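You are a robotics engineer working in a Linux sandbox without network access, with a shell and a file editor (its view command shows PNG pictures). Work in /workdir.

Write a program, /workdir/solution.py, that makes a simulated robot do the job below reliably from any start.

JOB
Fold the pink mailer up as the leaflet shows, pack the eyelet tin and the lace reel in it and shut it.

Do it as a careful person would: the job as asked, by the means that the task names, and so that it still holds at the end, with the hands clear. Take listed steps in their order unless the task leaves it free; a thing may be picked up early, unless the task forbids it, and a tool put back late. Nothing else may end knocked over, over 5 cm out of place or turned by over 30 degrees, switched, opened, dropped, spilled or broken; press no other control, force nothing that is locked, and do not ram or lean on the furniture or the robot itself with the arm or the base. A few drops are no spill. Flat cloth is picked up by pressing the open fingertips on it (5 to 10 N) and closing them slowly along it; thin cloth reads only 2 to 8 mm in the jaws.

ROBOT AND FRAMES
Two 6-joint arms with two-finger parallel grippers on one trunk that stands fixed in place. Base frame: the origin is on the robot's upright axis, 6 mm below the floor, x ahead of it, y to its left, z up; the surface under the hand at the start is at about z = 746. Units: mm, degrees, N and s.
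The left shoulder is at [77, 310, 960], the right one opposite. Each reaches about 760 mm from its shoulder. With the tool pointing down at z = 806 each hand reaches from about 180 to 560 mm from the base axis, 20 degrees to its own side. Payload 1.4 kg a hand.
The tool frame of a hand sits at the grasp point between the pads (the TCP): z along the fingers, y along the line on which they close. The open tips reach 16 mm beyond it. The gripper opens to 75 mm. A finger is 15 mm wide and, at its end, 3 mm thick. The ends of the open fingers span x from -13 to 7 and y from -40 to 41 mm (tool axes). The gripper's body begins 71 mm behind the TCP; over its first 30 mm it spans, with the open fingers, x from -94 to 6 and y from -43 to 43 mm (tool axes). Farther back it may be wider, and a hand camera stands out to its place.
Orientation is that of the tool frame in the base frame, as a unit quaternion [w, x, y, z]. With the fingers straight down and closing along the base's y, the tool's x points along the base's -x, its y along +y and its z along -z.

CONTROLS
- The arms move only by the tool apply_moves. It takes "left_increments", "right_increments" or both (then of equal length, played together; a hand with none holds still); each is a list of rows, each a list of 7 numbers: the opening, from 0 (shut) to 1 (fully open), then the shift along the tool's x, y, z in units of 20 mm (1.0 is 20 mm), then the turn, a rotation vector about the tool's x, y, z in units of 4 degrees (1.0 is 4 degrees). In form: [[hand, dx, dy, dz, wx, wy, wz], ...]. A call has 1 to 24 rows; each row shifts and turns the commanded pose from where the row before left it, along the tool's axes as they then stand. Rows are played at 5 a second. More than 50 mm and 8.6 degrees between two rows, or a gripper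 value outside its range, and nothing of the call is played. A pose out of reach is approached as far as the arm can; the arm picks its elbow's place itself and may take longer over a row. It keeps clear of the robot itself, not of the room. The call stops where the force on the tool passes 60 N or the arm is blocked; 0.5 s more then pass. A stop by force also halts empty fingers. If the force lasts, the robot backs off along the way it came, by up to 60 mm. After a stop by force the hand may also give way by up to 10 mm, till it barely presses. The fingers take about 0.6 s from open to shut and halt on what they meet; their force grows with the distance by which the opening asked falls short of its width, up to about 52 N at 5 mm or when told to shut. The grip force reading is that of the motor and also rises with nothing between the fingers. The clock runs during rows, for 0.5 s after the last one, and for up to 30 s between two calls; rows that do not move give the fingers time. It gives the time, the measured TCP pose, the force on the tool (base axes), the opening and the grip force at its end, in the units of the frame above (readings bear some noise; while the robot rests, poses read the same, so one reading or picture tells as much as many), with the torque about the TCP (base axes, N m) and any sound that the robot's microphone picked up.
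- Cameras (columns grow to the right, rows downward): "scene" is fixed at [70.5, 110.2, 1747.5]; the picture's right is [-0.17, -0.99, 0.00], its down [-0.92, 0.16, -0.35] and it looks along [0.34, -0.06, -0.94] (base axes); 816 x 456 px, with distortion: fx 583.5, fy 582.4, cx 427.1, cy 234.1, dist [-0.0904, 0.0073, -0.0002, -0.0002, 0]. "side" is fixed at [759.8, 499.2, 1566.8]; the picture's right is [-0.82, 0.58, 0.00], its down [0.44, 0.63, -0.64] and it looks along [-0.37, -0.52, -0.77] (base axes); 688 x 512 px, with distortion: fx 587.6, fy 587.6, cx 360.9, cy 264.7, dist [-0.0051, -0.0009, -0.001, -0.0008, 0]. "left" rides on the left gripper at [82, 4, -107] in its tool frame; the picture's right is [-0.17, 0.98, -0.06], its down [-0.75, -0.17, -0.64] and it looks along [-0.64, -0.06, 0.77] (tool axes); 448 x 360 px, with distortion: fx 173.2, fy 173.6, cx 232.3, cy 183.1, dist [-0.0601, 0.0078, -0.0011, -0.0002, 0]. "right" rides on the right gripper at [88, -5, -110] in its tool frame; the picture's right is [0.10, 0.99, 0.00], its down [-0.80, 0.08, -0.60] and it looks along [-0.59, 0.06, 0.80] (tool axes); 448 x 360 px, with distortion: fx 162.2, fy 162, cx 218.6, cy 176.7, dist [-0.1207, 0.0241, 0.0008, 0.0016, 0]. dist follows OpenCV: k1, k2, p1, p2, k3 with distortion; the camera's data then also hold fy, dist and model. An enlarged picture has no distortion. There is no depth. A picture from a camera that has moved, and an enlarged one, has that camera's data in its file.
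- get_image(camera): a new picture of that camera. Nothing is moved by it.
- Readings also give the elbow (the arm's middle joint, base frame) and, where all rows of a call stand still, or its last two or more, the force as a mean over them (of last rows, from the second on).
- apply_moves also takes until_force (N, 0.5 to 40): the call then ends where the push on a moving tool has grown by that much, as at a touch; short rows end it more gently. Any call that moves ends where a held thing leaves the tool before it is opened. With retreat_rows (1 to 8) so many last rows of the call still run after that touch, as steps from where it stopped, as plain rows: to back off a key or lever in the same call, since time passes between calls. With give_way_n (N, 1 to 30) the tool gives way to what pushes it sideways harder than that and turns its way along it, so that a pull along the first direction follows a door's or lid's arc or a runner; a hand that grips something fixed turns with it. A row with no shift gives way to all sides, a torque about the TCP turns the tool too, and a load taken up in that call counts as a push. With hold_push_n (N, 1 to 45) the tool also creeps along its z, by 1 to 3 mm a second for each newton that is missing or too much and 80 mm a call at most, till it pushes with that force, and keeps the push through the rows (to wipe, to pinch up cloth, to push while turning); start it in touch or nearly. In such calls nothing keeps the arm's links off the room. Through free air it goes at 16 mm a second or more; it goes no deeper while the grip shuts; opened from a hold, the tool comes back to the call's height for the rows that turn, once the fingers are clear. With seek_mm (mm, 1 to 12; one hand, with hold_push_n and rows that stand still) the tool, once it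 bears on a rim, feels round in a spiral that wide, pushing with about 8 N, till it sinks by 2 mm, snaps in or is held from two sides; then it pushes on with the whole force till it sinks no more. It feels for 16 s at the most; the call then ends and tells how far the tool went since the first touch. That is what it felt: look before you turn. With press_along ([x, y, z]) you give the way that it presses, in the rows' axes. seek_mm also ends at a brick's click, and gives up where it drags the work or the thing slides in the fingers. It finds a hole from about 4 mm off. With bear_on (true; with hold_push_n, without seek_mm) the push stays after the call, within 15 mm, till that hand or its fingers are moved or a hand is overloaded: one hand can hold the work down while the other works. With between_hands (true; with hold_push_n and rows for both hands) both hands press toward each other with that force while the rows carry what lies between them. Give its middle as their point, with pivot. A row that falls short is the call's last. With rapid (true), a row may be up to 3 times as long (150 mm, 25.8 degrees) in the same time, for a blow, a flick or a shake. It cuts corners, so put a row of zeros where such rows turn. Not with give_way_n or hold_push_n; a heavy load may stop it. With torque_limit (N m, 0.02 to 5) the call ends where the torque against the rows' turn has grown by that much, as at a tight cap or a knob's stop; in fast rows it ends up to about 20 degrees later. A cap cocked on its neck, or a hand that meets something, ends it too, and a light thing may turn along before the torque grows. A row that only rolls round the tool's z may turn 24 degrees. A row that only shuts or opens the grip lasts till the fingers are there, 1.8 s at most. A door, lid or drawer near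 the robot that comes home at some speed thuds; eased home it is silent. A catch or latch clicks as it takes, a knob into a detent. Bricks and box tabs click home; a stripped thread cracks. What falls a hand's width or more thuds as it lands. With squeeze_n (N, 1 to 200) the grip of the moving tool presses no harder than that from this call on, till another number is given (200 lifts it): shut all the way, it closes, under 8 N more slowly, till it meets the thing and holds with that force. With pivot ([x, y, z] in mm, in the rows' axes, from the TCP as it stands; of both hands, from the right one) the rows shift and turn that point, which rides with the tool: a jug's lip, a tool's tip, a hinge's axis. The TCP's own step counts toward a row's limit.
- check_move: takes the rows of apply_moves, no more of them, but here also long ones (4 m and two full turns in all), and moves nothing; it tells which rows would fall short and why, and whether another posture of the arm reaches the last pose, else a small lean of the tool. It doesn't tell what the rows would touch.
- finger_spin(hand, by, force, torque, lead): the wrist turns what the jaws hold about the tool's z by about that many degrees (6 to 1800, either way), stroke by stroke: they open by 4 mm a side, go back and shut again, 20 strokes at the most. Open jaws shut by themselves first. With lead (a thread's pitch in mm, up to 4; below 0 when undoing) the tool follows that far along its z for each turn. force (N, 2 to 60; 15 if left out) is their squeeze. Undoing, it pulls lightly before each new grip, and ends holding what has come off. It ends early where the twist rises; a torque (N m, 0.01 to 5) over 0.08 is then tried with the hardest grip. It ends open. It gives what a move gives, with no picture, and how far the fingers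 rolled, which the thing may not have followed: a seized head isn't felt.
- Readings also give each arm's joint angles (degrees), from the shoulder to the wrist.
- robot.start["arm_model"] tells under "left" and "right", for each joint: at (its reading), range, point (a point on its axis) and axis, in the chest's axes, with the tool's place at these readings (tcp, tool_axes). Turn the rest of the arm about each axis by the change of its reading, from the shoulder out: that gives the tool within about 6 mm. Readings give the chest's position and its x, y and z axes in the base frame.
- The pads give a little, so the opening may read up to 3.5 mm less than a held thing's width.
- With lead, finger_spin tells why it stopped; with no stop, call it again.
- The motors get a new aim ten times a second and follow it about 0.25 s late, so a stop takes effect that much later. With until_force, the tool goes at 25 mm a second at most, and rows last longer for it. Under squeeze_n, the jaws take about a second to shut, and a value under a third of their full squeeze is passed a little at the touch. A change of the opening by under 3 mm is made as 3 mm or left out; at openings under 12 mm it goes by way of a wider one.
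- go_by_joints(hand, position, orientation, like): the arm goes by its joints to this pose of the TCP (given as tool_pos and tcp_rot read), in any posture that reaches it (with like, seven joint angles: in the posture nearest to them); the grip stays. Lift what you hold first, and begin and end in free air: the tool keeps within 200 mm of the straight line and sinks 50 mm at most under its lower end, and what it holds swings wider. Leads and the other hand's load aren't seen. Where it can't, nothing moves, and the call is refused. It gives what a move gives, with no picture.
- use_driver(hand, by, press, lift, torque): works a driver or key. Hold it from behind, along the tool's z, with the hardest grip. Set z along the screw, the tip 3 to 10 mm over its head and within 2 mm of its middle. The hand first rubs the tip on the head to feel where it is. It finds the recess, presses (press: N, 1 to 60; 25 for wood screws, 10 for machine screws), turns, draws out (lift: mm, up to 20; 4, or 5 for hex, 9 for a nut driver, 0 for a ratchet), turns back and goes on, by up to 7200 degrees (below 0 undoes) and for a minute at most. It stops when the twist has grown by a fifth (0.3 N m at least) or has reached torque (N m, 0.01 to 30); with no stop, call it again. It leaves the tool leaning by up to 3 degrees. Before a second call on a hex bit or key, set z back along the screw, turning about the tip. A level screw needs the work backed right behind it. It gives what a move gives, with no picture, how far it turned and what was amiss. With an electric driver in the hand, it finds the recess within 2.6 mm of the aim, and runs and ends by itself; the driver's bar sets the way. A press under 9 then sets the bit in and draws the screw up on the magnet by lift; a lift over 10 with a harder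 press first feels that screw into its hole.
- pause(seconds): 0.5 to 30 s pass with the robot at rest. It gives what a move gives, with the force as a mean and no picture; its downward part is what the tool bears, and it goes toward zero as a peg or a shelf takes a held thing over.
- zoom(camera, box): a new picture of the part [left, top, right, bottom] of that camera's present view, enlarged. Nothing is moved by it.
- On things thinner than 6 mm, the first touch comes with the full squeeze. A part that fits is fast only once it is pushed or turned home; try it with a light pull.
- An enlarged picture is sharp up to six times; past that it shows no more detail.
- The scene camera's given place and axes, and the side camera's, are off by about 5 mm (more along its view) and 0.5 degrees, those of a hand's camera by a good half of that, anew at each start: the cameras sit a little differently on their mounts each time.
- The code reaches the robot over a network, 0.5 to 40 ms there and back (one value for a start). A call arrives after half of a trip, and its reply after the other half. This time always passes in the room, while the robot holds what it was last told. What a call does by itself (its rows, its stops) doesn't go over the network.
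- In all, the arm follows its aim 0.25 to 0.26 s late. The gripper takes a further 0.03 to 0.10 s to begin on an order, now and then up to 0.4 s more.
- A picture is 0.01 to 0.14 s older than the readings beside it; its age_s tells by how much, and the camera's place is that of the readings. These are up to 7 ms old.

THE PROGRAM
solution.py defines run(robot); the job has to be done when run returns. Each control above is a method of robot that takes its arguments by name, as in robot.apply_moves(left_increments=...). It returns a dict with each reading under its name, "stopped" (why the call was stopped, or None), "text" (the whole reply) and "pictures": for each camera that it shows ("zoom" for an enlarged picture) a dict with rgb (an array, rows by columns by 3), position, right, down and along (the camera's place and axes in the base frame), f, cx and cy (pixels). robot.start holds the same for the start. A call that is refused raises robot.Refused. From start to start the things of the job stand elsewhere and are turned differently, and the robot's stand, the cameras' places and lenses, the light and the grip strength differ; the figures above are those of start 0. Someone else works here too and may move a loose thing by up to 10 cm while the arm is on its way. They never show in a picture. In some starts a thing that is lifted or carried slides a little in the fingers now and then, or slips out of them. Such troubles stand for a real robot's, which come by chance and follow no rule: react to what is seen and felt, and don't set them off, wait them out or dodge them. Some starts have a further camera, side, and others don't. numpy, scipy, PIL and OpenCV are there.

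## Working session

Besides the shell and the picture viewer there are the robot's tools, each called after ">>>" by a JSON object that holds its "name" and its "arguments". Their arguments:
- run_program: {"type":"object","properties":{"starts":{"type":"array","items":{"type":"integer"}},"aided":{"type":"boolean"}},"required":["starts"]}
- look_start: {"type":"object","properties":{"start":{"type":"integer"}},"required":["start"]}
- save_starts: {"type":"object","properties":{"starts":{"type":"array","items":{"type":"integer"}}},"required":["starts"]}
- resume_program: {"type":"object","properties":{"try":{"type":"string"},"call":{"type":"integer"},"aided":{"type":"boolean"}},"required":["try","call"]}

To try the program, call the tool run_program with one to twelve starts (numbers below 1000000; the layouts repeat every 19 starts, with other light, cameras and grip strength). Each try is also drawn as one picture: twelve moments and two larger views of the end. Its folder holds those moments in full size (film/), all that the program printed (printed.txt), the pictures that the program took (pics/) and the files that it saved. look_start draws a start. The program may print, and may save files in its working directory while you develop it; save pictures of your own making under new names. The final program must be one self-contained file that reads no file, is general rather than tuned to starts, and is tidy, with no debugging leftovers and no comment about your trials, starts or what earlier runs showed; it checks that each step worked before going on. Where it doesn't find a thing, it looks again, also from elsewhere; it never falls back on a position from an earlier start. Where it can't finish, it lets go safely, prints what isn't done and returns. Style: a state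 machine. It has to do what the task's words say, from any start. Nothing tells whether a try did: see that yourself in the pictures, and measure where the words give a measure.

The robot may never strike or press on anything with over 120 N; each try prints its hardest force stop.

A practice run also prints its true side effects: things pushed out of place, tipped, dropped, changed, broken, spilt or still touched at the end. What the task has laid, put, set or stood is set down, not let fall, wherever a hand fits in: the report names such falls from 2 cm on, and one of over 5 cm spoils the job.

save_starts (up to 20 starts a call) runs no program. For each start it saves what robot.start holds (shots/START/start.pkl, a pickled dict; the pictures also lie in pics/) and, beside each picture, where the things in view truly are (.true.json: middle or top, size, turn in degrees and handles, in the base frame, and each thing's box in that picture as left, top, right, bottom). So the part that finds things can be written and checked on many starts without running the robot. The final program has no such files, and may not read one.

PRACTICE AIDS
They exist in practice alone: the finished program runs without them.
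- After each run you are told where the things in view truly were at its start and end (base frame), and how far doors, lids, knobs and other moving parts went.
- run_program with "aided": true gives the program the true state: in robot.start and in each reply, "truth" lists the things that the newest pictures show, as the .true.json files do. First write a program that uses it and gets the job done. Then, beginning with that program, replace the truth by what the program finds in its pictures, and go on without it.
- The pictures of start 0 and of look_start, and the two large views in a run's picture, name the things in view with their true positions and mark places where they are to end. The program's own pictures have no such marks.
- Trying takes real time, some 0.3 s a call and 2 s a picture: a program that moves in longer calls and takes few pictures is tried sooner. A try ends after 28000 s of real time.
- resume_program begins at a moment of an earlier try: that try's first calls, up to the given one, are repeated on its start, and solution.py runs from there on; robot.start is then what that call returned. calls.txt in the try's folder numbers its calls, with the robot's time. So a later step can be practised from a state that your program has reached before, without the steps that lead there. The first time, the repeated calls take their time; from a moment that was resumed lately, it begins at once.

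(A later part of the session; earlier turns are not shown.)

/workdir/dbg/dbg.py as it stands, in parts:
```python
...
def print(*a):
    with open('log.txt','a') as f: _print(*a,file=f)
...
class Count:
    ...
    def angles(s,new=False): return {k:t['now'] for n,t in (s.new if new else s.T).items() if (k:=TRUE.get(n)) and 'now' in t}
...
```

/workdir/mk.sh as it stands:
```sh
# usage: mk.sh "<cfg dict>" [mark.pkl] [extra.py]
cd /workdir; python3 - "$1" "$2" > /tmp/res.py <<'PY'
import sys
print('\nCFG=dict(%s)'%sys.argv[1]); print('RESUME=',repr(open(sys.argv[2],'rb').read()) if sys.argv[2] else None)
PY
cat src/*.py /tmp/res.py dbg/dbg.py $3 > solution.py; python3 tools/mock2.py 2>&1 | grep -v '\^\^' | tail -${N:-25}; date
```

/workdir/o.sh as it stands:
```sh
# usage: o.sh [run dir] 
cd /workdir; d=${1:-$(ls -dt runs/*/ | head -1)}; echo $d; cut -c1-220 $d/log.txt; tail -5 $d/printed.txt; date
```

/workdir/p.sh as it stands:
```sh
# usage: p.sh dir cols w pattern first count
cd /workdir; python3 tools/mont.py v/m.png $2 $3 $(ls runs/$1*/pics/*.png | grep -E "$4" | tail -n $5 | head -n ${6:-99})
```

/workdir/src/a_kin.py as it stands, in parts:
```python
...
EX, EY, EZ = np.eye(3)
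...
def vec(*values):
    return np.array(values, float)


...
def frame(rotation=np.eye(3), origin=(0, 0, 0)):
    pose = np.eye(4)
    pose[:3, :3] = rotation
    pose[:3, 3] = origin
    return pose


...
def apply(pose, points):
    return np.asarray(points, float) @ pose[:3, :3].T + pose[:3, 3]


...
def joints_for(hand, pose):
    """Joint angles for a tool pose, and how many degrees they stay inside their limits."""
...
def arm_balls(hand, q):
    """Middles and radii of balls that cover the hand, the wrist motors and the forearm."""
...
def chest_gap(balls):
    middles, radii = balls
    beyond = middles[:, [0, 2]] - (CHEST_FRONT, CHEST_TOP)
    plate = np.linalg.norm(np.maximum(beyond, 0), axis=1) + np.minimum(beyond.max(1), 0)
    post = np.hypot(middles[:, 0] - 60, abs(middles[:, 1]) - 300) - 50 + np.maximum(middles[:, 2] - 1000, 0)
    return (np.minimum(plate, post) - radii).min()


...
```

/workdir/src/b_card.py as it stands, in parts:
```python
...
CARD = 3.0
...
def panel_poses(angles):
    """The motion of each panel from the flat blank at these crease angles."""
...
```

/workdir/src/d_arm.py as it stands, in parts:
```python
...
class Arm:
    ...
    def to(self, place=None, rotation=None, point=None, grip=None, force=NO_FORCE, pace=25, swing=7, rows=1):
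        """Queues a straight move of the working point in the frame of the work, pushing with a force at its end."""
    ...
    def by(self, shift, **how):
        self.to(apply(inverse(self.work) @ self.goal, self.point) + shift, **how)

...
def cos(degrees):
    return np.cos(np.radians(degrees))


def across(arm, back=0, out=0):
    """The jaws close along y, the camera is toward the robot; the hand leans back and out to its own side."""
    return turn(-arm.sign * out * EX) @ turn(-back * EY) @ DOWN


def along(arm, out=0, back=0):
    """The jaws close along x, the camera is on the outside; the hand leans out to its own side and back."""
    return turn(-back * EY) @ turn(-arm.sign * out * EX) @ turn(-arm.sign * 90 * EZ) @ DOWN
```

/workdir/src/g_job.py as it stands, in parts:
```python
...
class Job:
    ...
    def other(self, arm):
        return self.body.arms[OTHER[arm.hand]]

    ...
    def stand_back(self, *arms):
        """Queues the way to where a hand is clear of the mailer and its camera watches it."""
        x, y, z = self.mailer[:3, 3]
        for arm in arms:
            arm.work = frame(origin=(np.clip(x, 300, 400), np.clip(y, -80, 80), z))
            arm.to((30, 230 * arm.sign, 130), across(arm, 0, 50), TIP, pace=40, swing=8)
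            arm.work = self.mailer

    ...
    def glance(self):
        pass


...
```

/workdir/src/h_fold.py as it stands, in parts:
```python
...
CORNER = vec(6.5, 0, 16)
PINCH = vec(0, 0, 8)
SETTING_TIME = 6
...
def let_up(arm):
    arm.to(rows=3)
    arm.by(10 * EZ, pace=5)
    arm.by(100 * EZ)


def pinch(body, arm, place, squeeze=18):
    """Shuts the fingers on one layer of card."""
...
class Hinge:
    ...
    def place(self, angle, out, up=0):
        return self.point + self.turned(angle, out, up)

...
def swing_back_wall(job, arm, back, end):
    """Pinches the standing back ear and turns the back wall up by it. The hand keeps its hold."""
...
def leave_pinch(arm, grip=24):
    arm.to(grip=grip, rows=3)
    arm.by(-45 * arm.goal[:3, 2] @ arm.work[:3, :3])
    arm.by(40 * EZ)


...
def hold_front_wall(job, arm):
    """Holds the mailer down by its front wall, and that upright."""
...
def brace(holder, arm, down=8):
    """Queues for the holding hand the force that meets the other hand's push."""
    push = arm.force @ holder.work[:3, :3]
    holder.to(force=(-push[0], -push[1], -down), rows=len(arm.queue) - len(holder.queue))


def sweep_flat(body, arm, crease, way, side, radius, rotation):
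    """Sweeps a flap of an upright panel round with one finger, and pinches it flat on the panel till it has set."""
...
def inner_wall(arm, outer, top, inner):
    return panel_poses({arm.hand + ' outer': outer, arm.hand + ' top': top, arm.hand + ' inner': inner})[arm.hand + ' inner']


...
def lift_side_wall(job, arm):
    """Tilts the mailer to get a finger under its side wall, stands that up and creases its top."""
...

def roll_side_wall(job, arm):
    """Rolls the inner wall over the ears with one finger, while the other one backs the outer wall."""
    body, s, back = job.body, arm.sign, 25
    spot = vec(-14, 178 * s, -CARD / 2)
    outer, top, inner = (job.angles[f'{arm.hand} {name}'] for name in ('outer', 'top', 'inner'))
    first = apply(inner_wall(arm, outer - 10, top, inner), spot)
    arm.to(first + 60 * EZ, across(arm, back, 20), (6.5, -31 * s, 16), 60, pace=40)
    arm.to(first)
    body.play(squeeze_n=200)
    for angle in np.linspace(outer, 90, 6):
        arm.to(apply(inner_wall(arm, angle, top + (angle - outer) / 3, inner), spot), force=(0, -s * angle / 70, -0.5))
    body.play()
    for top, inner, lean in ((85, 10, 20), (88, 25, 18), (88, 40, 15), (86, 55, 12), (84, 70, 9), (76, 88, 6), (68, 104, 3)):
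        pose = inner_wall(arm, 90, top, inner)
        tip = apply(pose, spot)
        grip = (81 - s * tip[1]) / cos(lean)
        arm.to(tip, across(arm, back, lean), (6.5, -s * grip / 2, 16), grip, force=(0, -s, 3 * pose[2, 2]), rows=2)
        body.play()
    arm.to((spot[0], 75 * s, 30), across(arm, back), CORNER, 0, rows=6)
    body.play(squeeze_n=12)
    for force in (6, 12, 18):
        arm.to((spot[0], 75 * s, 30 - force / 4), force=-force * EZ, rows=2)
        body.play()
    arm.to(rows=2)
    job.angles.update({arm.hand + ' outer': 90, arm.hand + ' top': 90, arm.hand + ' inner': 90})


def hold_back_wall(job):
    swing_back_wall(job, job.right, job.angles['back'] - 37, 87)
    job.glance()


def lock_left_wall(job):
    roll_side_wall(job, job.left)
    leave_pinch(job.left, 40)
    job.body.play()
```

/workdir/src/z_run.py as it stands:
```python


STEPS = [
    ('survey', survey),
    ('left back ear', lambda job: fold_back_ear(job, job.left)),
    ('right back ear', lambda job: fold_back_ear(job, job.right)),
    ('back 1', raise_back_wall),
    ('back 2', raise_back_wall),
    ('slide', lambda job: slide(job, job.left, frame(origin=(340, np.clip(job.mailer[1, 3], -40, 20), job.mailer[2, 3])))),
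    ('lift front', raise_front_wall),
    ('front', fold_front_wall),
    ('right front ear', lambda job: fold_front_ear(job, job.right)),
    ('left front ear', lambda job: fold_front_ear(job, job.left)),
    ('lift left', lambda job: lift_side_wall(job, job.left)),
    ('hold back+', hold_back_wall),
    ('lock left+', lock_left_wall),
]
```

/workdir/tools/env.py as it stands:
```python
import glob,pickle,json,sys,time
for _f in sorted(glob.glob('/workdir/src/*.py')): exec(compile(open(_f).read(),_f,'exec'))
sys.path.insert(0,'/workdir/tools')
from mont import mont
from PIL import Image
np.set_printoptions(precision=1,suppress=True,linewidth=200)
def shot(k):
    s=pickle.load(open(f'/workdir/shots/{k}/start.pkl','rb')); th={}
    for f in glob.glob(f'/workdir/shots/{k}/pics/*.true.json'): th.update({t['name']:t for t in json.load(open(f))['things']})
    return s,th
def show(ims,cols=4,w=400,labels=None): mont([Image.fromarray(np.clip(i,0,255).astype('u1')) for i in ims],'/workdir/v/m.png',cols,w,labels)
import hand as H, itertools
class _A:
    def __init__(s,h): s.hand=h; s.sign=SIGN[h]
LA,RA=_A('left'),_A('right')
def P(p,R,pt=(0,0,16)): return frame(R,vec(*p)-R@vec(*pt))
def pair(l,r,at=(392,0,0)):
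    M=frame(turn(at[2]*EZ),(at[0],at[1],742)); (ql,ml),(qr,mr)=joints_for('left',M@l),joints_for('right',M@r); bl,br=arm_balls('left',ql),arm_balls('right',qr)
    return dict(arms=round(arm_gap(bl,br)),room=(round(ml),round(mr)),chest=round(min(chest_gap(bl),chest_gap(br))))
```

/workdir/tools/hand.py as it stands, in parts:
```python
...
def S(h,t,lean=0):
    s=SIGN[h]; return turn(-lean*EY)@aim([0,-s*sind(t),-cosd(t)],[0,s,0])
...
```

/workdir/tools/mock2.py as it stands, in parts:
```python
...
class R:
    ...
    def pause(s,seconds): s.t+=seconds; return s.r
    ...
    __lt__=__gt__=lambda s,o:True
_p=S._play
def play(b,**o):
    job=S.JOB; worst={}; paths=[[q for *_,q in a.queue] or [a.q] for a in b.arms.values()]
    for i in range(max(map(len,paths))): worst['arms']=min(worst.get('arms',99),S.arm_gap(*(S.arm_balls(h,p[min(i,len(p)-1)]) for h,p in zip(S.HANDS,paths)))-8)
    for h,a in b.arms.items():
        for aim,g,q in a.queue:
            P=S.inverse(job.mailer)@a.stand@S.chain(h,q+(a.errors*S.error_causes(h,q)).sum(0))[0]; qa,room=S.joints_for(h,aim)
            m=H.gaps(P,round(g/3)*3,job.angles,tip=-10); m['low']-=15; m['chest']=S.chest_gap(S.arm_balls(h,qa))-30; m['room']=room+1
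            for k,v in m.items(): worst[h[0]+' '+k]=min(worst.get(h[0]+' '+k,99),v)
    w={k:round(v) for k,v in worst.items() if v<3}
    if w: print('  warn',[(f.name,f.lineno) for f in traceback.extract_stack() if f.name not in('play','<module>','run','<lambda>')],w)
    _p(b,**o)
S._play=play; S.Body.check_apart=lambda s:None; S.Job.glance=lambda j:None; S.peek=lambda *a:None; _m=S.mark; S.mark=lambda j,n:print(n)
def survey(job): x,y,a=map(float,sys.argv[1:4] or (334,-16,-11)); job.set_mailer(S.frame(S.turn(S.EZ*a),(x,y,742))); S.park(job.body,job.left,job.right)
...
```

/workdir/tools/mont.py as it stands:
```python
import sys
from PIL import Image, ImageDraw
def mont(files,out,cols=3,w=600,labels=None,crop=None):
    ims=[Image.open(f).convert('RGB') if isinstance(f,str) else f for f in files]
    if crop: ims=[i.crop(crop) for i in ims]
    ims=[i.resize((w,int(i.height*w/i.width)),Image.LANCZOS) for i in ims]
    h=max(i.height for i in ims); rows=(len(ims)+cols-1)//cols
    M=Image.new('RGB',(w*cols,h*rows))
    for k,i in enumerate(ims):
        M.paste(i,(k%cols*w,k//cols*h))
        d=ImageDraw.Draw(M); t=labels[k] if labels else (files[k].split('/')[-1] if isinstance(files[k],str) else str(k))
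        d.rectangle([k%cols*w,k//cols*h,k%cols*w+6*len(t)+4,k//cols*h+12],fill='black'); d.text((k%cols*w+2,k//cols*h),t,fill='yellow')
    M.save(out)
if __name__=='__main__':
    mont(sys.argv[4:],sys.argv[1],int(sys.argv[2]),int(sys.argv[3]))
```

View /workdir/v/m.png

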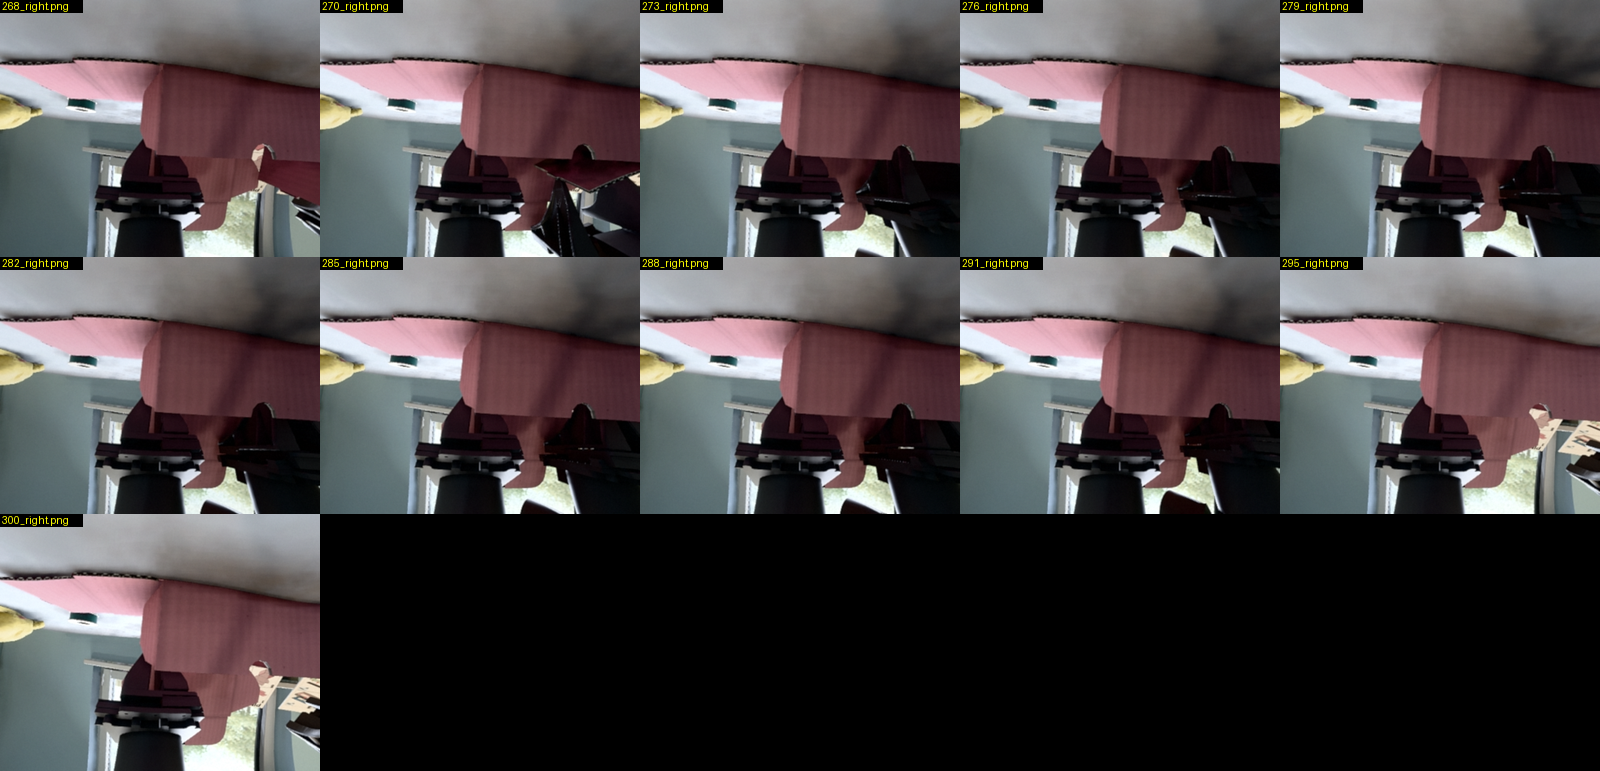

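```bash
cd /workdir
python3 - <<'E'
p='src/h_fold.py'; s=open(p).read()
a=s.index('def roll_side_wall')
s=s[:a]+'''def roll_side_wall(job, arm):
    """Rolls the inner wall over the ears with one finger, pinches the two walls and draws the tab into its slot."""
    body, s, back = job.body, arm.sign, 25
    spot = vec(-12, 195 * s, -CARD / 2)
    outer, top, inner = (job.angles[f'{arm.hand} {name}'] for name in ('outer', 'top', 'inner'))
    first = apply(inner_wall(arm, outer - 10, top, inner), spot)
    arm.to(first + 60 * EZ, across(arm, back, 15), (6.5, -37 * s, 16), 72, pace=40)
    arm.to(first)
    for angle in np.linspace(outer, 90, 6):
        arm.to(apply(inner_wall(arm, angle, top + (angle - outer) / 3, inner), spot), force=(0, -s * angle / 70, -0.5))
    body.play(squeeze_n=200)
    for top, inner, lean in ((75, 25, 15), (85, 28, 15), (88, 40, 13), (86, 55, 10), (84, 70, 6), (78, 84, 2)):
        pose = inner_wall(arm, 90, top, inner)
        tip = apply(pose, spot)
        grip = (81 - s * tip[1]) / cos(lean)
        arm.to(tip, across(arm, back, lean), (6.5, -s * grip / 2, 16), grip, force=(0, 0, 2 * pose[2, 2]), rows=2)
    body.play()
    for squeeze in (24, 36, 48):
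        arm.to((spot[0], 74 * s, 16), across(arm, back), CORNER, 0, rows=6)
        body.play(squeeze_n=squeeze)
        if arm.width < 10.5:
            break
    for force in (10, 14, 18, 22):
        arm.to(force=-force * EZ, rows=2)
        body.play(squeeze_n=8)
        if 'click' in body.news:
            break
    arm.to(arm.place(), rows=2)
    leave_pinch(arm, 40)
    job.stand_back(arm)
    body.play()
    job.angles.update({arm.hand + ' outer': 90, arm.hand + ' top': 87, arm.hand + ' inner': 93})


def lock_left_wall(job):
    swing_back_wall(job, job.right, job.angles['back'] - 37, 87)
    job.glance()
    roll_side_wall(job, job.left)
    leave_pinch(job.right)


def lock_right_wall(job):
    hold_front_wall(job, job.left)
    roll_side_wall(job, job.right)
    leave_pinch(job.left)
'''
open(p,'w').write(s)
open('src/j_lid.py','w').write('''

# ---------------------------------------------------------------- shutting the lid

def on_lid(job, panel, point, **angles):
    return apply(panel_poses({**job.angles, **angles})[panel], point)


def fold_wing(job, arm):
    holder, s = job.other(arm), arm.sign
    hold_front_wall(job, holder)
    sweep_flat(job.body, arm, on_lid(job, 'lid', (153, 67 * s, 0)), s * EY, -EX, 33, along(arm, 52))
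    job.stand_back(arm)
    job.body.play()
    leave_pinch(holder)
    job.angles[arm.hand + ' wing'] = 100


def crease_flap(job):
    """Pinches the tuck flap from above and turns it forward while the lid stays upright."""
    body, arm = job.body, job.right
    hold, upright = vec(240, -12, 0), job.angles['back'] - 90
    lid, flap = job.angles['lid'], job.angles['flap']

    def take(lid, flap, **how):
        arm.to(on_lid(job, 'flap', hold, lid=lid, flap=flap), along(arm, 35, upright + lid + flap), PINCH, **how)

    arm.to(on_lid(job, 'flap', hold + (35, -90, 0)), along(arm, 35, upright + lid + flap), PINCH, 60, pace=40)
    arm.to(on_lid(job, 'flap', hold + (35, -25, 0)))
    take(lid, flap, pace=15)
    body.play(squeeze_n=200)
    pinch(body, arm, None, 22)
    for angle in np.linspace(flap, 106, 16):
        take(lid - (angle - flap) / 15, angle, force=-4 * EZ)
    body.play()
    body.pause(SETTING_TIME)
    for angle in (95, 85, 75, 66):
        take(lid, angle)
    arm.to(grip=45, rows=3)
    arm.by(-60 * arm.goal[:3, 2] @ arm.work[:3, :3])
    arm.by(-70 * EY)
    job.angles['flap'] = 62


def tuck_flap(job):
    """Leads the flap round with a fingertip, and the lid with it, until it is well inside the front wall."""
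    body, arm, holder = job.body, job.right, job.left
    spot, lid, flap = vec(233, 0, -CARD / 2), job.angles['lid'], job.angles['flap']
    shut = 180 - job.angles['back']
    holder.to((-10, 95, 95), along(holder, 55), CORNER, 56, pace=40)
    holder.to((-10, 76, 70))
    holder.to((-10, 76, 62.5), force=-EZ, pace=3)
    holder.to(force=(0, -1, -14), rows=3)
    first = on_lid(job, 'flap', spot)
    arm.to(first + (0, -110, 40), along(arm, 40), (6.5, 0, 16), 0, pace=40)
    arm.to(first + (10, 0, 20))
    body.play()
    arm.to(first, pace=5)
    for lid, flap in ((lid + 2, 80), (lid + 8, 98), (25, 106), (38, 110), (shut - 42, 112), (shut - 34, 112), (shut - 27, 109),
                      (shut - 20, 104)):
        pose = panel_poses({**job.angles, 'lid': lid, 'flap': flap})['flap']
        arm.to(apply(pose, spot), along(arm, 40, lid / 3), force=3 * pose[:3, 2] + pose[:3, 0], pace=8)
        brace(holder, arm, 14)
        body.play()
    body.pause(SETTING_TIME)
    arm.by((-12, 0, 6), pace=5)
    brace(holder, arm, 14)
    arm.by((0, -60, 70))
    body.play()
    holder.to(rows=3)
    holder.by((0, 25, 25))
    job.angles.update(lid=lid, flap=100)


def press_lid(job):
    arm, shut = job.right, 180 - job.angles['back']
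    spot = vec(188, 0, -CARD / 2)
    arm.to(on_lid(job, 'lid', spot) + 50 * EZ, across(arm, 25), CORNER, 60, pace=40)
    arm.to(on_lid(job, 'lid', spot) + 8 * EZ)
    for lid in np.linspace(job.angles['lid'], shut, 8):
        arm.to(on_lid(job, 'lid', spot, lid=lid), force=-2 * EZ)
    job.body.play()
    for force in (6, 12):
        arm.to(force=-force * EZ, rows=2)
        job.body.play()
    job.body.pause(SETTING_TIME)
    let_up(arm)
    job.angles.update(lid=shut, flap=90)
''')
p='src/z_run.py'; s=open(p).read()
s=s[:s.index("    ('hold back+'")]+'''    ('lock left', lock_left_wall),
    ('let go', lambda job: leave_pinch(job.right)),
    ('lift right', lambda job: lift_side_wall(job, job.right)),
    ('lock right', lock_right_wall),
    ('left wing', lambda job: fold_wing(job, job.left)),
    ('right wing', lambda job: fold_wing(job, job.right)),
    ('flap', crease_flap),
    ('tuck', tuck_flap),
    ('shut', press_lid),
]
'''
open(p,'w').write(s)
p='tools/mock2.py'; s=open(p).read()
s=s.replace("w={k:round(v) for k,v in worst.items() if v<3}","w={k:round(v) for k,v in worst.items() if v<3 and (S.CUR,k) not in SEEN}; SEEN.update((S.CUR,k) for k in w if k[2:] in S.PANELS)").replace("S.mark=lambda j,n:print(n)","S.mark=lambda j,n:(print(n),setattr(S,'CUR',n))").replace("_p=S._play","_p=S._play; SEEN=set()")
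open(p,'w').write(s)
E
cat tools/hand.py | head -40
N=50 sh mk.sh "first='let go',trace=['lock right','left wing','flap','tuck','shut'],cams=('side',),zoom=(140,(10,0,80))" runs/057_start0/mark_251.pkl
```

```text
import sys; sys.path.insert(0,'/workdir/src')
from a_kin import *
exec(open('/workdir/src/b_card.py').read())
def hand_points(w,step=5,wrist=True):
    P=[]
    for z in np.r_[np.arange(16,-64,-step),-64]:
        x0=np.interp(-z,[-16,-5,34,46,53],[-5,-13,-50,-70,-93]); t=np.interp(-z,[-16,10,53],[3,6.5,24])
        for x in np.linspace(x0,6.5,int((6.5-x0)/step)+2):
            for s in (1,-1): P+=[(x,s*w/2,z),(x,s*(w/2+t),z)] if x>-52 else [(x,s*min(w/2+8,41),z)]
    for z in (-64,-88):
        for x in np.linspace(-94,7,int(100/step/2)+1):
            for y in np.linspace(-41,41,int(80/step/2)+1): P.append((x,y,z))
    for z in np.arange(-88,-190,-step*2):
        for a in np.arange(0,6.28,.4): P.append((-44+29*np.cos(a),29*np.sin(a),z))
    for d in np.ndindex(2,2,2): P.append(vec(85,0,-115)+(np.array(d)*2-1)*14)
    for t in np.linspace(0,1,8):
        for y in (-12,12): P.append((1-t)*vec(-15,y,-125)+t*vec(75,y,-130))
    return np.array(P,float)
def poly_dist(P,O):
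    """distance of points to a slab"""
    a=O[:,:2]; b=np.roll(a,-1,0); p=P[:,None,:2]; t=np.clip(((p-a)*(b-a)).sum(-1)/((b-a)**2).sum(-1),0,1)
    d=np.linalg.norm(p-a-t[...,None]*(b-a),axis=-1).min(1)
    with np.errstate(all='ignore'): ins=(((a[:,1]>p[...,1])!=(b[:,1]>p[...,1]))&(p[...,0]<(b[:,0]-a[:,0])*(p[...,1]-a[:,1])/(b[:,1]-a[:,1])+a[:,0])).sum(1)%2==1
    return np.hypot(d*~ins,P[:,2])-1.5
_hp={}
def gaps(pose,w,angles,skip=(),tip=8,lim=12):
    if w not in _hp: _hp[w]=hand_points(w,4)
    L=_hp[w]; P=apply(pose,L); o={}; pp=panel_poses(angles)
    for n,(par,_,_,O) in PANELS.items():
        k=L[:,2]<(-30 if n in skip else tip); d=poly_dist(apply(inverse(pp[n]),P[k]),O); 
        if d.min()<lim: o[n]=round(d.min())
    o['low']=round(P[L[:,2]<-45,2].min())
    return o
def reach(h,pose,places=((350,0,0),(430,0,0),(380,80,15),(380,-80,-15))):
    o=[]
    for x,y,a in places:
        q,m=joints_for(h,frame(turn(a*EZ),(x,y,742))@pose); o.append((round(m),round(min(99,chest_gap(arm_balls(h,q))))))
    return o
def sind(a): return np.sin(np.radians(a))
def cosd(a): return np.cos(np.radians(a))
let go
lift right
  warn [('lift_side_wall', 995), ('hold_front_wall', 927), ('pinch', 710)] {'l front': 1}
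lock right
  warn [('lock_right_wall', 1072), ('hold_front_wall', 927), ('pinch', 710)] {'l front': -1}
  warn [('lock_right_wall', 1073), ('roll_side_wall', 1040)] {'r right inner': -1}
  warn [('lock_right_wall', 1073), ('roll_side_wall', 1046)] {'r right front ear': -1}
left wing
  warn [('fold_wing', 1085), ('hold_front_wall', 927), ('pinch', 710)] {'r front': -1}
  warn [('fold_wing', 1086), ('sweep_flat', 956)] {'l left wing': 0, 'l flap': 1}
  warn [('fold_wing', 1086), ('sweep_flat', 962)] {'l lid': -1}
right wing
  warn [('fold_wing', 1085), ('hold_front_wall', 927), ('pinch', 710)] {'l front': -1}
  warn [('fold_wing', 1086), ('sweep_flat', 956)] {'r right wing': 0, 'r flap': 1}
  warn [('fold_wing', 1086), ('sweep_flat', 962)] {'r lid': -1}
flap
  warn [('crease_flap', 1106), ('pinch', 710)] {'r flap': -1}
TROUBLE the right arm does not reach 24.0 0.0 [('crease_flap', 'take(lid - (angle - flap) / 15, angle, force=-4 * EZ)'), ('take', "arm.to(on_lid(job, 'flap', hold, lid=lid, flap=flap), along(arm, 35, upright + lid + flap)"), ('joints_near', "raise Trouble(f'the {self.hand} arm does not reach')")]
mock time 145
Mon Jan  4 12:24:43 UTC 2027
```

```bash
cd /workdir && cat > tools/t15.py <<'E'
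from env import *
for X in (360,400):
  for out in (20,35,50,65):
    o=[]
    for f in range(0,121,15):
        lid=-f/15; p=apply(panel_poses(dict(back=87,lid=lid,flap=f))['flap'],(240,-12,0))
        q,room=joints_for('right',frame(origin=(X,-20,745))@P(p,along(RA,out,f+lid-3),PINCH))
        o.append('%4d/%3d'%(room,min(99,chest_gap(arm_balls('right',q)))))
    print(X,out,*o,q)
E
cd tools; python3 t15.py
```

```text
360 20   16/ 99   37/ 99   56/ 99   56/ 99   42/ 99   32/ 99   11/ 73  -22/  5  -45/ -1 [  56.    69.4  132.3 -133.   123.  -108.8]
360 35   31/ 99   51/ 99   60/ 99   45/ 99   33/ 99   23/ 99    1/ 69  -27/  9  -46/  0 [  48.8   68.4  140.4 -134.6  101.8 -104.5]
360 50   42/ 99   48/ 99   51/ 99   38/ 99   27/ 99   19/ 94   -4/ 67  -30/ 20  -45/ 11 [  39.1   66.4  145.  -133.8   77.8 -102.1]
360 65   28/ 99   33/ 99   38/ 99   34/ 99   25/ 99   16/ 98   -7/ 73  -26/ 41  -39/ 34 [  29.2   62.2  145.9 -128.    53.4 -101.4]
400 20    2/ 99   29/ 99   54/ 99   60/ 99   48/ 99   37/ 99   13/ 85  -17/ 30  -38/ 32 [  50.1   68.5  127.4 -126.1  117.5 -106.4]
400 35   19/ 99   46/ 99   59/ 99   53/ 99   39/ 99   30/ 99    5/ 82  -21/ 34  -39/ 34 [  43.    66.9  134.8 -127.2   96.2 -102.9]
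400 50   36/ 99   47/ 99   53/ 99   46/ 99   34/ 99   26/ 99    1/ 86  -22/ 48  -37/ 48 [  34.1   64.5  138.5 -125.6   73.  -101. ]
400 65   27/ 99   31/ 99   36/ 99   40/ 99   34/ 99   21/ 99    0/ 99  -18/ 73  -31/ 72 [  25.4   60.7  138.4 -119.5   49.7 -100.6]
```

```bash
cd /workdir && python3 - <<'E'
p='src/j_lid.py'; s=open(p).read()
s=s.replace("along(arm, 35, upright","along(arm, 30, upright").replace("np.linspace(flap, 106, 16)","np.linspace(flap, 86, 14)").replace("(angle - flap) / 15","(angle - flap) / 12").replace("(95, 85, 75, 66)","(75, 65, 55, 50)").replace("job.angles['flap'] = 62","job.angles['flap'] = 50").replace("((lid + 2, 80),","((lid + 1, 65), (lid + 3, 82),")
open(p,'w').write(s)
E
N=22 sh mk.sh "first='let go',trace=['lock right','left wing','flap','tuck','shut'],cams=('side',),zoom=(140,(10,0,80))" runs/057_start0/mark_251.pkl
```

```text
lift right
  warn [('lift_side_wall', 995), ('hold_front_wall', 927), ('pinch', 710)] {'l front': 1}
lock right
  warn [('lock_right_wall', 1072), ('hold_front_wall', 927), ('pinch', 710)] {'l front': -1}
  warn [('lock_right_wall', 1073), ('roll_side_wall', 1040)] {'r right inner': -1}
  warn [('lock_right_wall', 1073), ('roll_side_wall', 1046)] {'r right front ear': -1}
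left wing
  warn [('fold_wing', 1085), ('hold_front_wall', 927), ('pinch', 710)] {'r front': -1}
  warn [('fold_wing', 1086), ('sweep_flat', 956)] {'l left wing': 0, 'l flap': 1}
  warn [('fold_wing', 1086), ('sweep_flat', 962)] {'l lid': -1}
right wing
  warn [('fold_wing', 1085), ('hold_front_wall', 927), ('pinch', 710)] {'l front': -1}
  warn [('fold_wing', 1086), ('sweep_flat', 956)] {'r right wing': 0, 'r flap': 1}
  warn [('fold_wing', 1086), ('sweep_flat', 962)] {'r lid': -1}
flap
  warn [('crease_flap', 1106), ('pinch', 710)] {'r flap': -1}
tuck
  warn [('tuck_flap', 1138)] {'r flap': 2}
shut
  warn [('press_lid', 1156)] {'r lid': -1, 'r flap': -1}
end
mock time 204
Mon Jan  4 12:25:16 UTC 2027
```

```bash
cd /workdir && sed -i 's/33, along(arm, 52))/33, along(arm, 58))/' src/j_lid.py; N=15 sh mk.sh "first='let go',trace=['lock right','left wing','flap','tuck','shut'],cams=('side',),zoom=(140,(10,0,80))" runs/057_start0/mark_251.pkl | cut -c1-150
```

```text
  warn [('fold_wing', 1085), ('hold_front_wall', 927), ('pinch', 710)] {'r front': -1}
  warn [('fold_wing', 1086), ('sweep_flat', 956)] {'l left wing': 0}
  warn [('fold_wing', 1086), ('sweep_flat', 962)] {'l flap': -1, 'l lid': -1}
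right wing
  warn [('fold_wing', 1085), ('hold_front_wall', 927), ('pinch', 710)] {'l front': -1}
  warn [('fold_wing', 1086), ('sweep_flat', 956)] {'r right wing': 1}
  warn [('fold_wing', 1086), ('sweep_flat', 962)] {'r flap': -1, 'r lid': -1}
flap
  warn [('crease_flap', 1106), ('pinch', 710)] {'r flap': -1}
tuck
  warn [('tuck_flap', 1138)] {'r flap': 2}
shut
  warn [('press_lid', 1156)] {'r lid': -1, 'r flap': -1}
end
mock time 204
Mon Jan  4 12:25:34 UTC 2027
```

>>> {"name": "resume_program", "arguments": {"try": "057_start0", "call": 251, "aided": true}}

```text
start 0: the program ran to its end; ended at 501 s after 54 calls; force stops 0; side effects: none; picture: runs/058_start0/film.png
truly, at the start (base frame, mm): pink mailer middle [334.0, -16.0, 748.0], turned -101.0 degrees; eyelet tin middle [511.0, 215.0, 754.0], turned -42.0 degrees; pink mailer inside top [338.0, -17.0, 749.0], turned -101.0 degrees; lace reel middle [435.0, -224.0, 755.0], turned 5.0 degrees; spacer strip middle [227.0, 436.0, 759.0], turned 12.0 degrees; board rest middle [239.0, 494.0, 752.0], turned -6.0 degrees; spacer strip middle [240.0, 534.0, 759.0], turned -12.0 degrees; spacer strip middle [237.0, 389.0, 759.0], turned 12.0 degrees; pink mailer right inner wall middle [301.0, -189.0, 748.0], turned to -0.0 degrees (shut 90.0, open 0.0); pink mailer right wall top middle [307.0, -157.0, 748.0], turned to -0.0 degrees (shut 90.0, open 0.0); spacer strip middle [178.0, 485.0, 755.0], turned -26.0 degrees; pink mailer right back ear middle [393.0, -126.0, 748.0], turned to 0.0 degrees (shut 90.0, open 0.0); pink mailer right outer wall middle [314.0, -124.0, 748.0], turned to -0.0 degrees (shut 90.0, open 0.0); book back board middle [359.0, 513.0, 769.0], turned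 -78.0 degrees; spacer strip middle [197.0, 577.0, 756.0], turned 12.0 degrees; pink mailer right lid wing middle [472.0, -134.0, 748.0], turned to 0.0 degrees (shut 90.0, open 0.0)
truly, at the end (base frame, mm): pink mailer middle [447.0, 79.0, 748.0], turned -108.0 degrees; eyelet tin middle [511.0, 215.0, 754.0], turned -42.0 degrees; pink mailer inside top [451.0, 77.0, 749.0], turned -108.0 degrees; lace reel middle [472.0, -232.0, 755.0], turned -6.0 degrees; pink mailer right wall top middle [406.0, -44.0, 785.0], turned to 61.8 degrees (shut 90.0, open 0.0); pink mailer right inner wall middle [407.0, -40.0, 818.0], turned to 1.0 degrees (shut 90.0, open 0.0); pink mailer right outer wall middle [414.0, -20.0, 765.0], turned to 33.7 degrees (shut 90.0, open 0.0); pink mailer right front ear middle [396.0, 16.0, 777.0], turned to 90.3 degrees (shut 90.0, open 0.0); pink mailer right back ear middle [451.0, -2.0, 778.0], turned to 89.1 degrees (shut 90.0, open 0.0); pink mailer left wall top middle [470.0, 150.0, 809.0], turned to 85.5 degrees (shut 90.0, open 0.0); pink mailer left lid wing middle [526.0, 146.0, 856.0], turned to 0.1 degrees (shut 90.0, open 0.0); pink mailer right lid wing middle [470.0, -23.0, 856.0], turned to 0.0 degrees (shut 90.0, open 0.0); pink mailer left outer wall middle [471.0, 153.0, 779.0], turned to 89.5 degrees (shut 90.0, open 0.0); pink mailer left inner wall middle [469.0, 146.0, 780.0], turned to 93.8 degrees (shut 90.0, open 0.0); pink mailer left back ear middle [498.0, 141.0, 778.0], turned to 89.4 degrees (shut 90.0, open 0.0); pink mailer front wall middle [400.0, 94.0, 778.0], turned to 88.6 degrees (shut 90.0, open 0.0)
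truly, parts that move: pink mailer right inner wall turns from 90 (shut) to 0 (open) degrees: -0 at the start, -0 to 13.9 on the way, 1 at the end; pink mailer right wall top turns from 90 (shut) to 0 (open) degrees: -0 at the start, -0 to 114.8 on the way, 61.8 at the end; pink mailer right back ear turns from 90 (shut) to 0 (open) degrees: 0 at the start, 0 to 91.9 on the way, 89.1 at the end; pink mailer right outer wall turns from 90 (shut) to 0 (open) degrees: -0 at the start, -0 to 90.5 on the way, 33.7 at the end; pink mailer right lid wing turns from 90 (shut) to 0 (open) degrees: 0 at the start, 0 to 0 on the way, 0 at the end; pink mailer right front ear turns from 90 (shut) to 0 (open) degrees: 71.3 at the start, 71.3 to 91.3 on the way, 90.3 at the end; pink mailer back wall turns from 90 (shut) to 0 (open) degrees: 86 at the start, 86 to 87.4 on the way, 87.3 at the end; pink mailer front wall turns from 90 (shut) to 0 (open) degrees: 86.5 at the start, 86.5 to 90.9 on the way, 88.6 at the end
```

```bash
cd /workdir && sh o.sh | sed -E 's/[lr][fb]e=(8[7-9]|9[0-2]) ?//g; s/lo=90 //; s/lt=8[56] //; s/li=94 ?//' | tail -110; sh p.sh 058 6 270 zoom 36 36
```

```text
runs/058_start0/
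MARK 251 let go t=417
     == look 256 [0. 0. 0.] 0  
MARK 256 lift right t=421
     == look 273 [6. 2. 0.] 1  ro=51 rt=58
MARK 273 lock right t=457
  hold_front_w l goal [-48.3  40.   41. ] off [2.6 2.1 1.3] w 45.8
     ==  275 [0. 0. 0.] 0  front=91 back=87 
  pinch l goal [-48.3  40.   41. ] off [ 1.1  4.1 -0.1] w 2.9
     ==  277 [1. 1. 0.] 0  front=91 back=87 
  hold_front_w l goal [-48.3  40.   41. ] off [ 1.2  5.5 -1.1] w 2.9
     ==  279 [1. 0. 0.] 0  front=91 back=87 
  roll_side_wa r goal [-12.  -25.7  79.9] off [1.1 2.3 0.1] w 72.6
     ==  281 [1. 0. 0.] 0  front=91 ro=86 rt=75 ri=3
  roll_side_wa r goal [-12.  -54.8  16.5] off [30.9 16.8 43.3] w 25.9
     ==  283 [23. 15.  0.] 6  front=89 ro=90 rt=85 ri=4
  TEXT 284 ['stopped in row 6 (right hand): the held thing left the tool; the commanded pose is now the measured one']
  roll_side_wa r goal [-12. -74.  16.] off [37.8 18.7 41.7] w 0.0
     ==  286 [23. 12.  0.] 3  front=88 ro=88 rt=99 ri=6
  roll_side_wa r goal [-12. -74.  16.] off [33.2 18.9 36.6] w 0.0
     ==  288 [23. 12.  0.] 3  front=88 ro=88 rt=100 ri=10
  roll_side_wa r goal [-12. -74.  16.] off [32.5 15.2 32.4] w 0.0
     ==  290 [23. 12.  0.] 3  front=88 ro=89 rt=100 ri=12
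  roll_side_wa r goal [-12. -74.  16.] off [30.7 16.8 31.3] w 0.0
     ==  292 [23. 12.  0.] 3  front=88 ro=89 rt=100 ri=13
  roll_side_wa r goal [-12. -74.  16.] off [30.2 16.3 30.6] w 0.0
     ==  294 [23. 12.  0.] 3  front=88 ro=89 rt=100 ri=14
  roll_side_wa r goal [  22.8 -229.7  130. ] off [-3.9 -1.7 -6.6] w 40.0
     ==  296 [17.  7.  0.] 1  front=89 back=87 
     == look 301 [10.  9.  0.] 3  ro=51 rt=58
MARK 301 left wing t=492
  hold_front_w r goal [-50.1 -40.   41. ] off [1.7 2.5 3.6] w 46.1
     ==  303 [11. 67.  0.] -10  front=89 ro=21 rt=115 ri=7
  pinch r goal [-48.3 -40.   41. ] off [-6.9  0.3 -2.6] w 0.0
     ==  305 [32. 92.  0.] -20  ro=34 rt=62
TROUBLE the right fingers missed the card 24.0 0.0 [('fold_wing', 'hold_front_wall(job, holder)'), ('hold_front_wall', 'pinch(job.body, arm, None)'), ('pinch', "raise Trouble(f'the {arm.hand} fingers missed the card')")]
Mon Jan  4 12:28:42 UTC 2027
```

View /workdir/v/m.png

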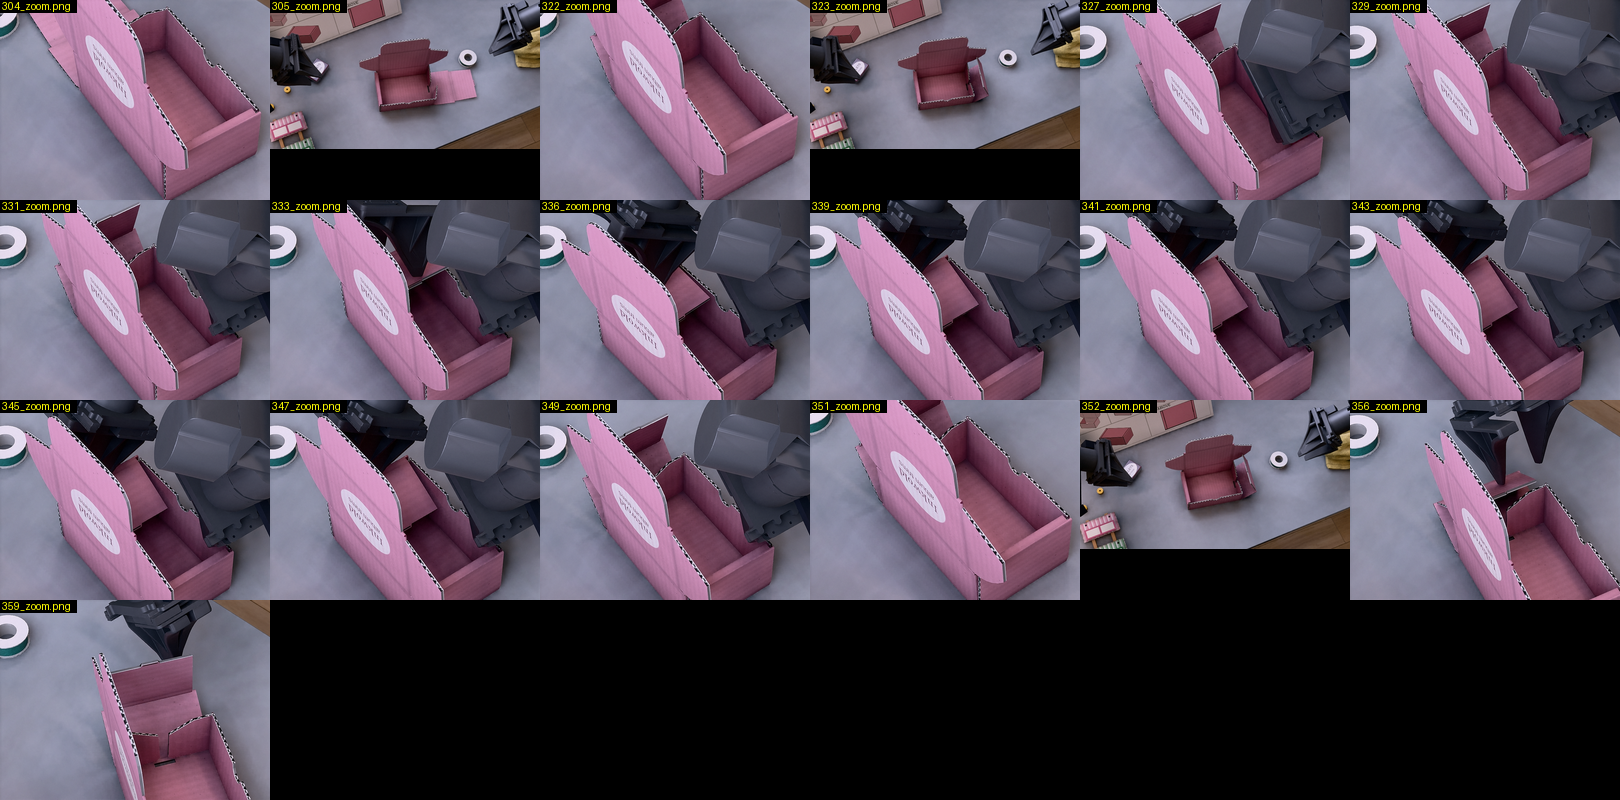

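```bash
cd /workdir && python3 - <<'E'
p='src/h_fold.py'; s=open(p).read()
s=s.replace("across(arm, back, 15), (6.5, -37 * s, 16), 72, pace=40)","across(arm, back, 20), (6.5, -38 * s, 16), 74, pace=40)")
s=s.replace('''force=(0, -s * angle / 70, -0.5))
    body.play(squeeze_n=200)
    for top, inner, lean in ((75, 25, 15), (85, 28, 15), (88, 40, 13),''','''force=(0, -s * angle / 60, -0.5))
    arm.to(apply(inner_wall(arm, 90, 75, 18), spot), force=(0, -1.5 * s, -1.5), pace=10)
    body.play(squeeze_n=200)
    for top, inner, lean in ((80, 22, 19), (85, 28, 17), (88, 40, 14),''')
s=s.replace("top + (angle - outer) / 3, inner)","min(top + (angle - outer) / 3, 85 - inner), inner)")
open(p,'w').write(s)
E
N=25 sh mk.sh "trace=['lock right','left wing','flap','tuck','shut'],cams=('side',),zoom=(140,(10,0,80))" runs/058_start0/mark_273.pkl | cut -c1-150 | head -5
```

```text
lock right
  warn [('lock_right_wall', 1073), ('hold_front_wall', 927), ('pinch', 710)] {'l front': -1}
  warn [('lock_right_wall', 1074), ('roll_side_wall', 1041)] {'r right inner': -1}
  warn [('lock_right_wall', 1074), ('roll_side_wall', 1050)] {'r right front ear': -1}
left wing
```

>>> {"name": "resume_program", "arguments": {"try": "058_start0", "call": 273, "aided": true}}

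```text
start 0: the program ran to its end; ended at 577 s after 60 calls; force stops 0; side effects: mailer flap is still touched; picture: runs/059_start0/film.png
truly, at the start (base frame, mm): pink mailer middle [334.0, -16.0, 748.0], turned -101.0 degrees; eyelet tin middle [511.0, 215.0, 754.0], turned -42.0 degrees; pink mailer inside top [338.0, -17.0, 749.0], turned -101.0 degrees; lace reel middle [435.0, -224.0, 755.0], turned 5.0 degrees; spacer strip middle [227.0, 436.0, 759.0], turned 12.0 degrees; board rest middle [239.0, 494.0, 752.0], turned -6.0 degrees; spacer strip middle [240.0, 534.0, 759.0], turned -12.0 degrees; spacer strip middle [237.0, 389.0, 759.0], turned 12.0 degrees; pink mailer right inner wall middle [301.0, -189.0, 748.0], turned to -0.0 degrees (shut 90.0, open 0.0); pink mailer right wall top middle [307.0, -157.0, 748.0], turned to -0.0 degrees (shut 90.0, open 0.0); spacer strip middle [178.0, 485.0, 755.0], turned -26.0 degrees; pink mailer right back ear middle [393.0, -126.0, 748.0], turned to 0.0 degrees (shut 90.0, open 0.0); pink mailer right outer wall middle [314.0, -124.0, 748.0], turned to -0.0 degrees (shut 90.0, open 0.0); book back board middle [359.0, 513.0, 769.0], turned -78.0 degrees; spacer strip middle [197.0, 577.0, 756.0], turned 12.0 degrees; pink mailer right lid wing middle [472.0, -134.0, 748.0], turned to 0.0 degrees (shut 90.0, open 0.0)
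truly, at the end (base frame, mm): pink mailer middle [401.0, -24.0, 748.0], turned -92.0 degrees; eyelet tin middle [511.0, 215.0, 754.0], turned -42.0 degrees; pink mailer inside top [405.0, -25.0, 749.0], turned -92.0 degrees; lace reel middle [472.0, -232.0, 755.0], turned -6.0 degrees; pink mailer tuck flap middle [432.0, -26.0, 929.0], turned to -0.1 degrees (shut 90.0, open 0.0); pink mailer lid middle [443.0, -26.0, 856.0], turned to 7.5 degrees (shut 90.0, open 0.0); pink mailer right lid wing middle [437.0, -115.0, 855.0], turned to 5.4 degrees (shut 90.0, open 0.0); pink mailer left lid wing middle [445.0, 63.0, 855.0], turned to 3.1 degrees (shut 90.0, open 0.0); pink mailer right wall top middle [398.0, -99.0, 809.0], turned to 80.2 degrees (shut 90.0, open 0.0); pink mailer left wall top middle [404.0, 51.0, 809.0], turned to 85.5 degrees (shut 90.0, open 0.0); thumb nut middle [466.0, 308.0, 752.0], turned 102.0 degrees; pink mailer back wall middle [450.0, -26.0, 778.0], turned to 90.6 degrees (shut 90.0, open 0.0); pink mailer right inner wall middle [398.0, -96.0, 780.0], turned to 99.0 degrees (shut 90.0, open 0.0); pink mailer right outer wall middle [398.0, -103.0, 779.0], turned to 89.6 degrees (shut 90.0, open 0.0); book page middle [356.0, 318.0, 760.0], turned -78.0 degrees; pink mailer front wall middle [352.0, -23.0, 778.0], turned to 90.7 degrees (shut 90.0, open 0.0)
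truly, parts that move: pink mailer right inner wall turns from 90 (shut) to 0 (open) degrees: -0 at the start, -0 to 108.9 on the way, 99 at the end; pink mailer right wall top turns from 90 (shut) to 0 (open) degrees: -0 at the start, -0 to 99.3 on the way, 80.2 at the end; pink mailer right back ear turns from 90 (shut) to 0 (open) degrees: 0 at the start, 0 to 91.3 on the way, 89.4 at the end; pink mailer right outer wall turns from 90 (shut) to 0 (open) degrees: -0 at the start, -0 to 90.5 on the way, 89.6 at the end; pink mailer right lid wing turns from 90 (shut) to 0 (open) degrees: 0 at the start, 0 to 12.8 on the way, 5.4 at the end; pink mailer right front ear turns from 90 (shut) to 0 (open) degrees: 71.3 at the start, 71.3 to 90.2 on the way, 89.4 at the end; pink mailer back wall turns from 90 (shut) to 0 (open) degrees: 86.6 at the start, 86.6 to 91.3 on the way, 90.6 at the end; pink mailer front wall turns from 90 (shut) to 0 (open) degrees: 88.5 at the start, 88.5 to 91.3 on the way, 90.7 at the end
```

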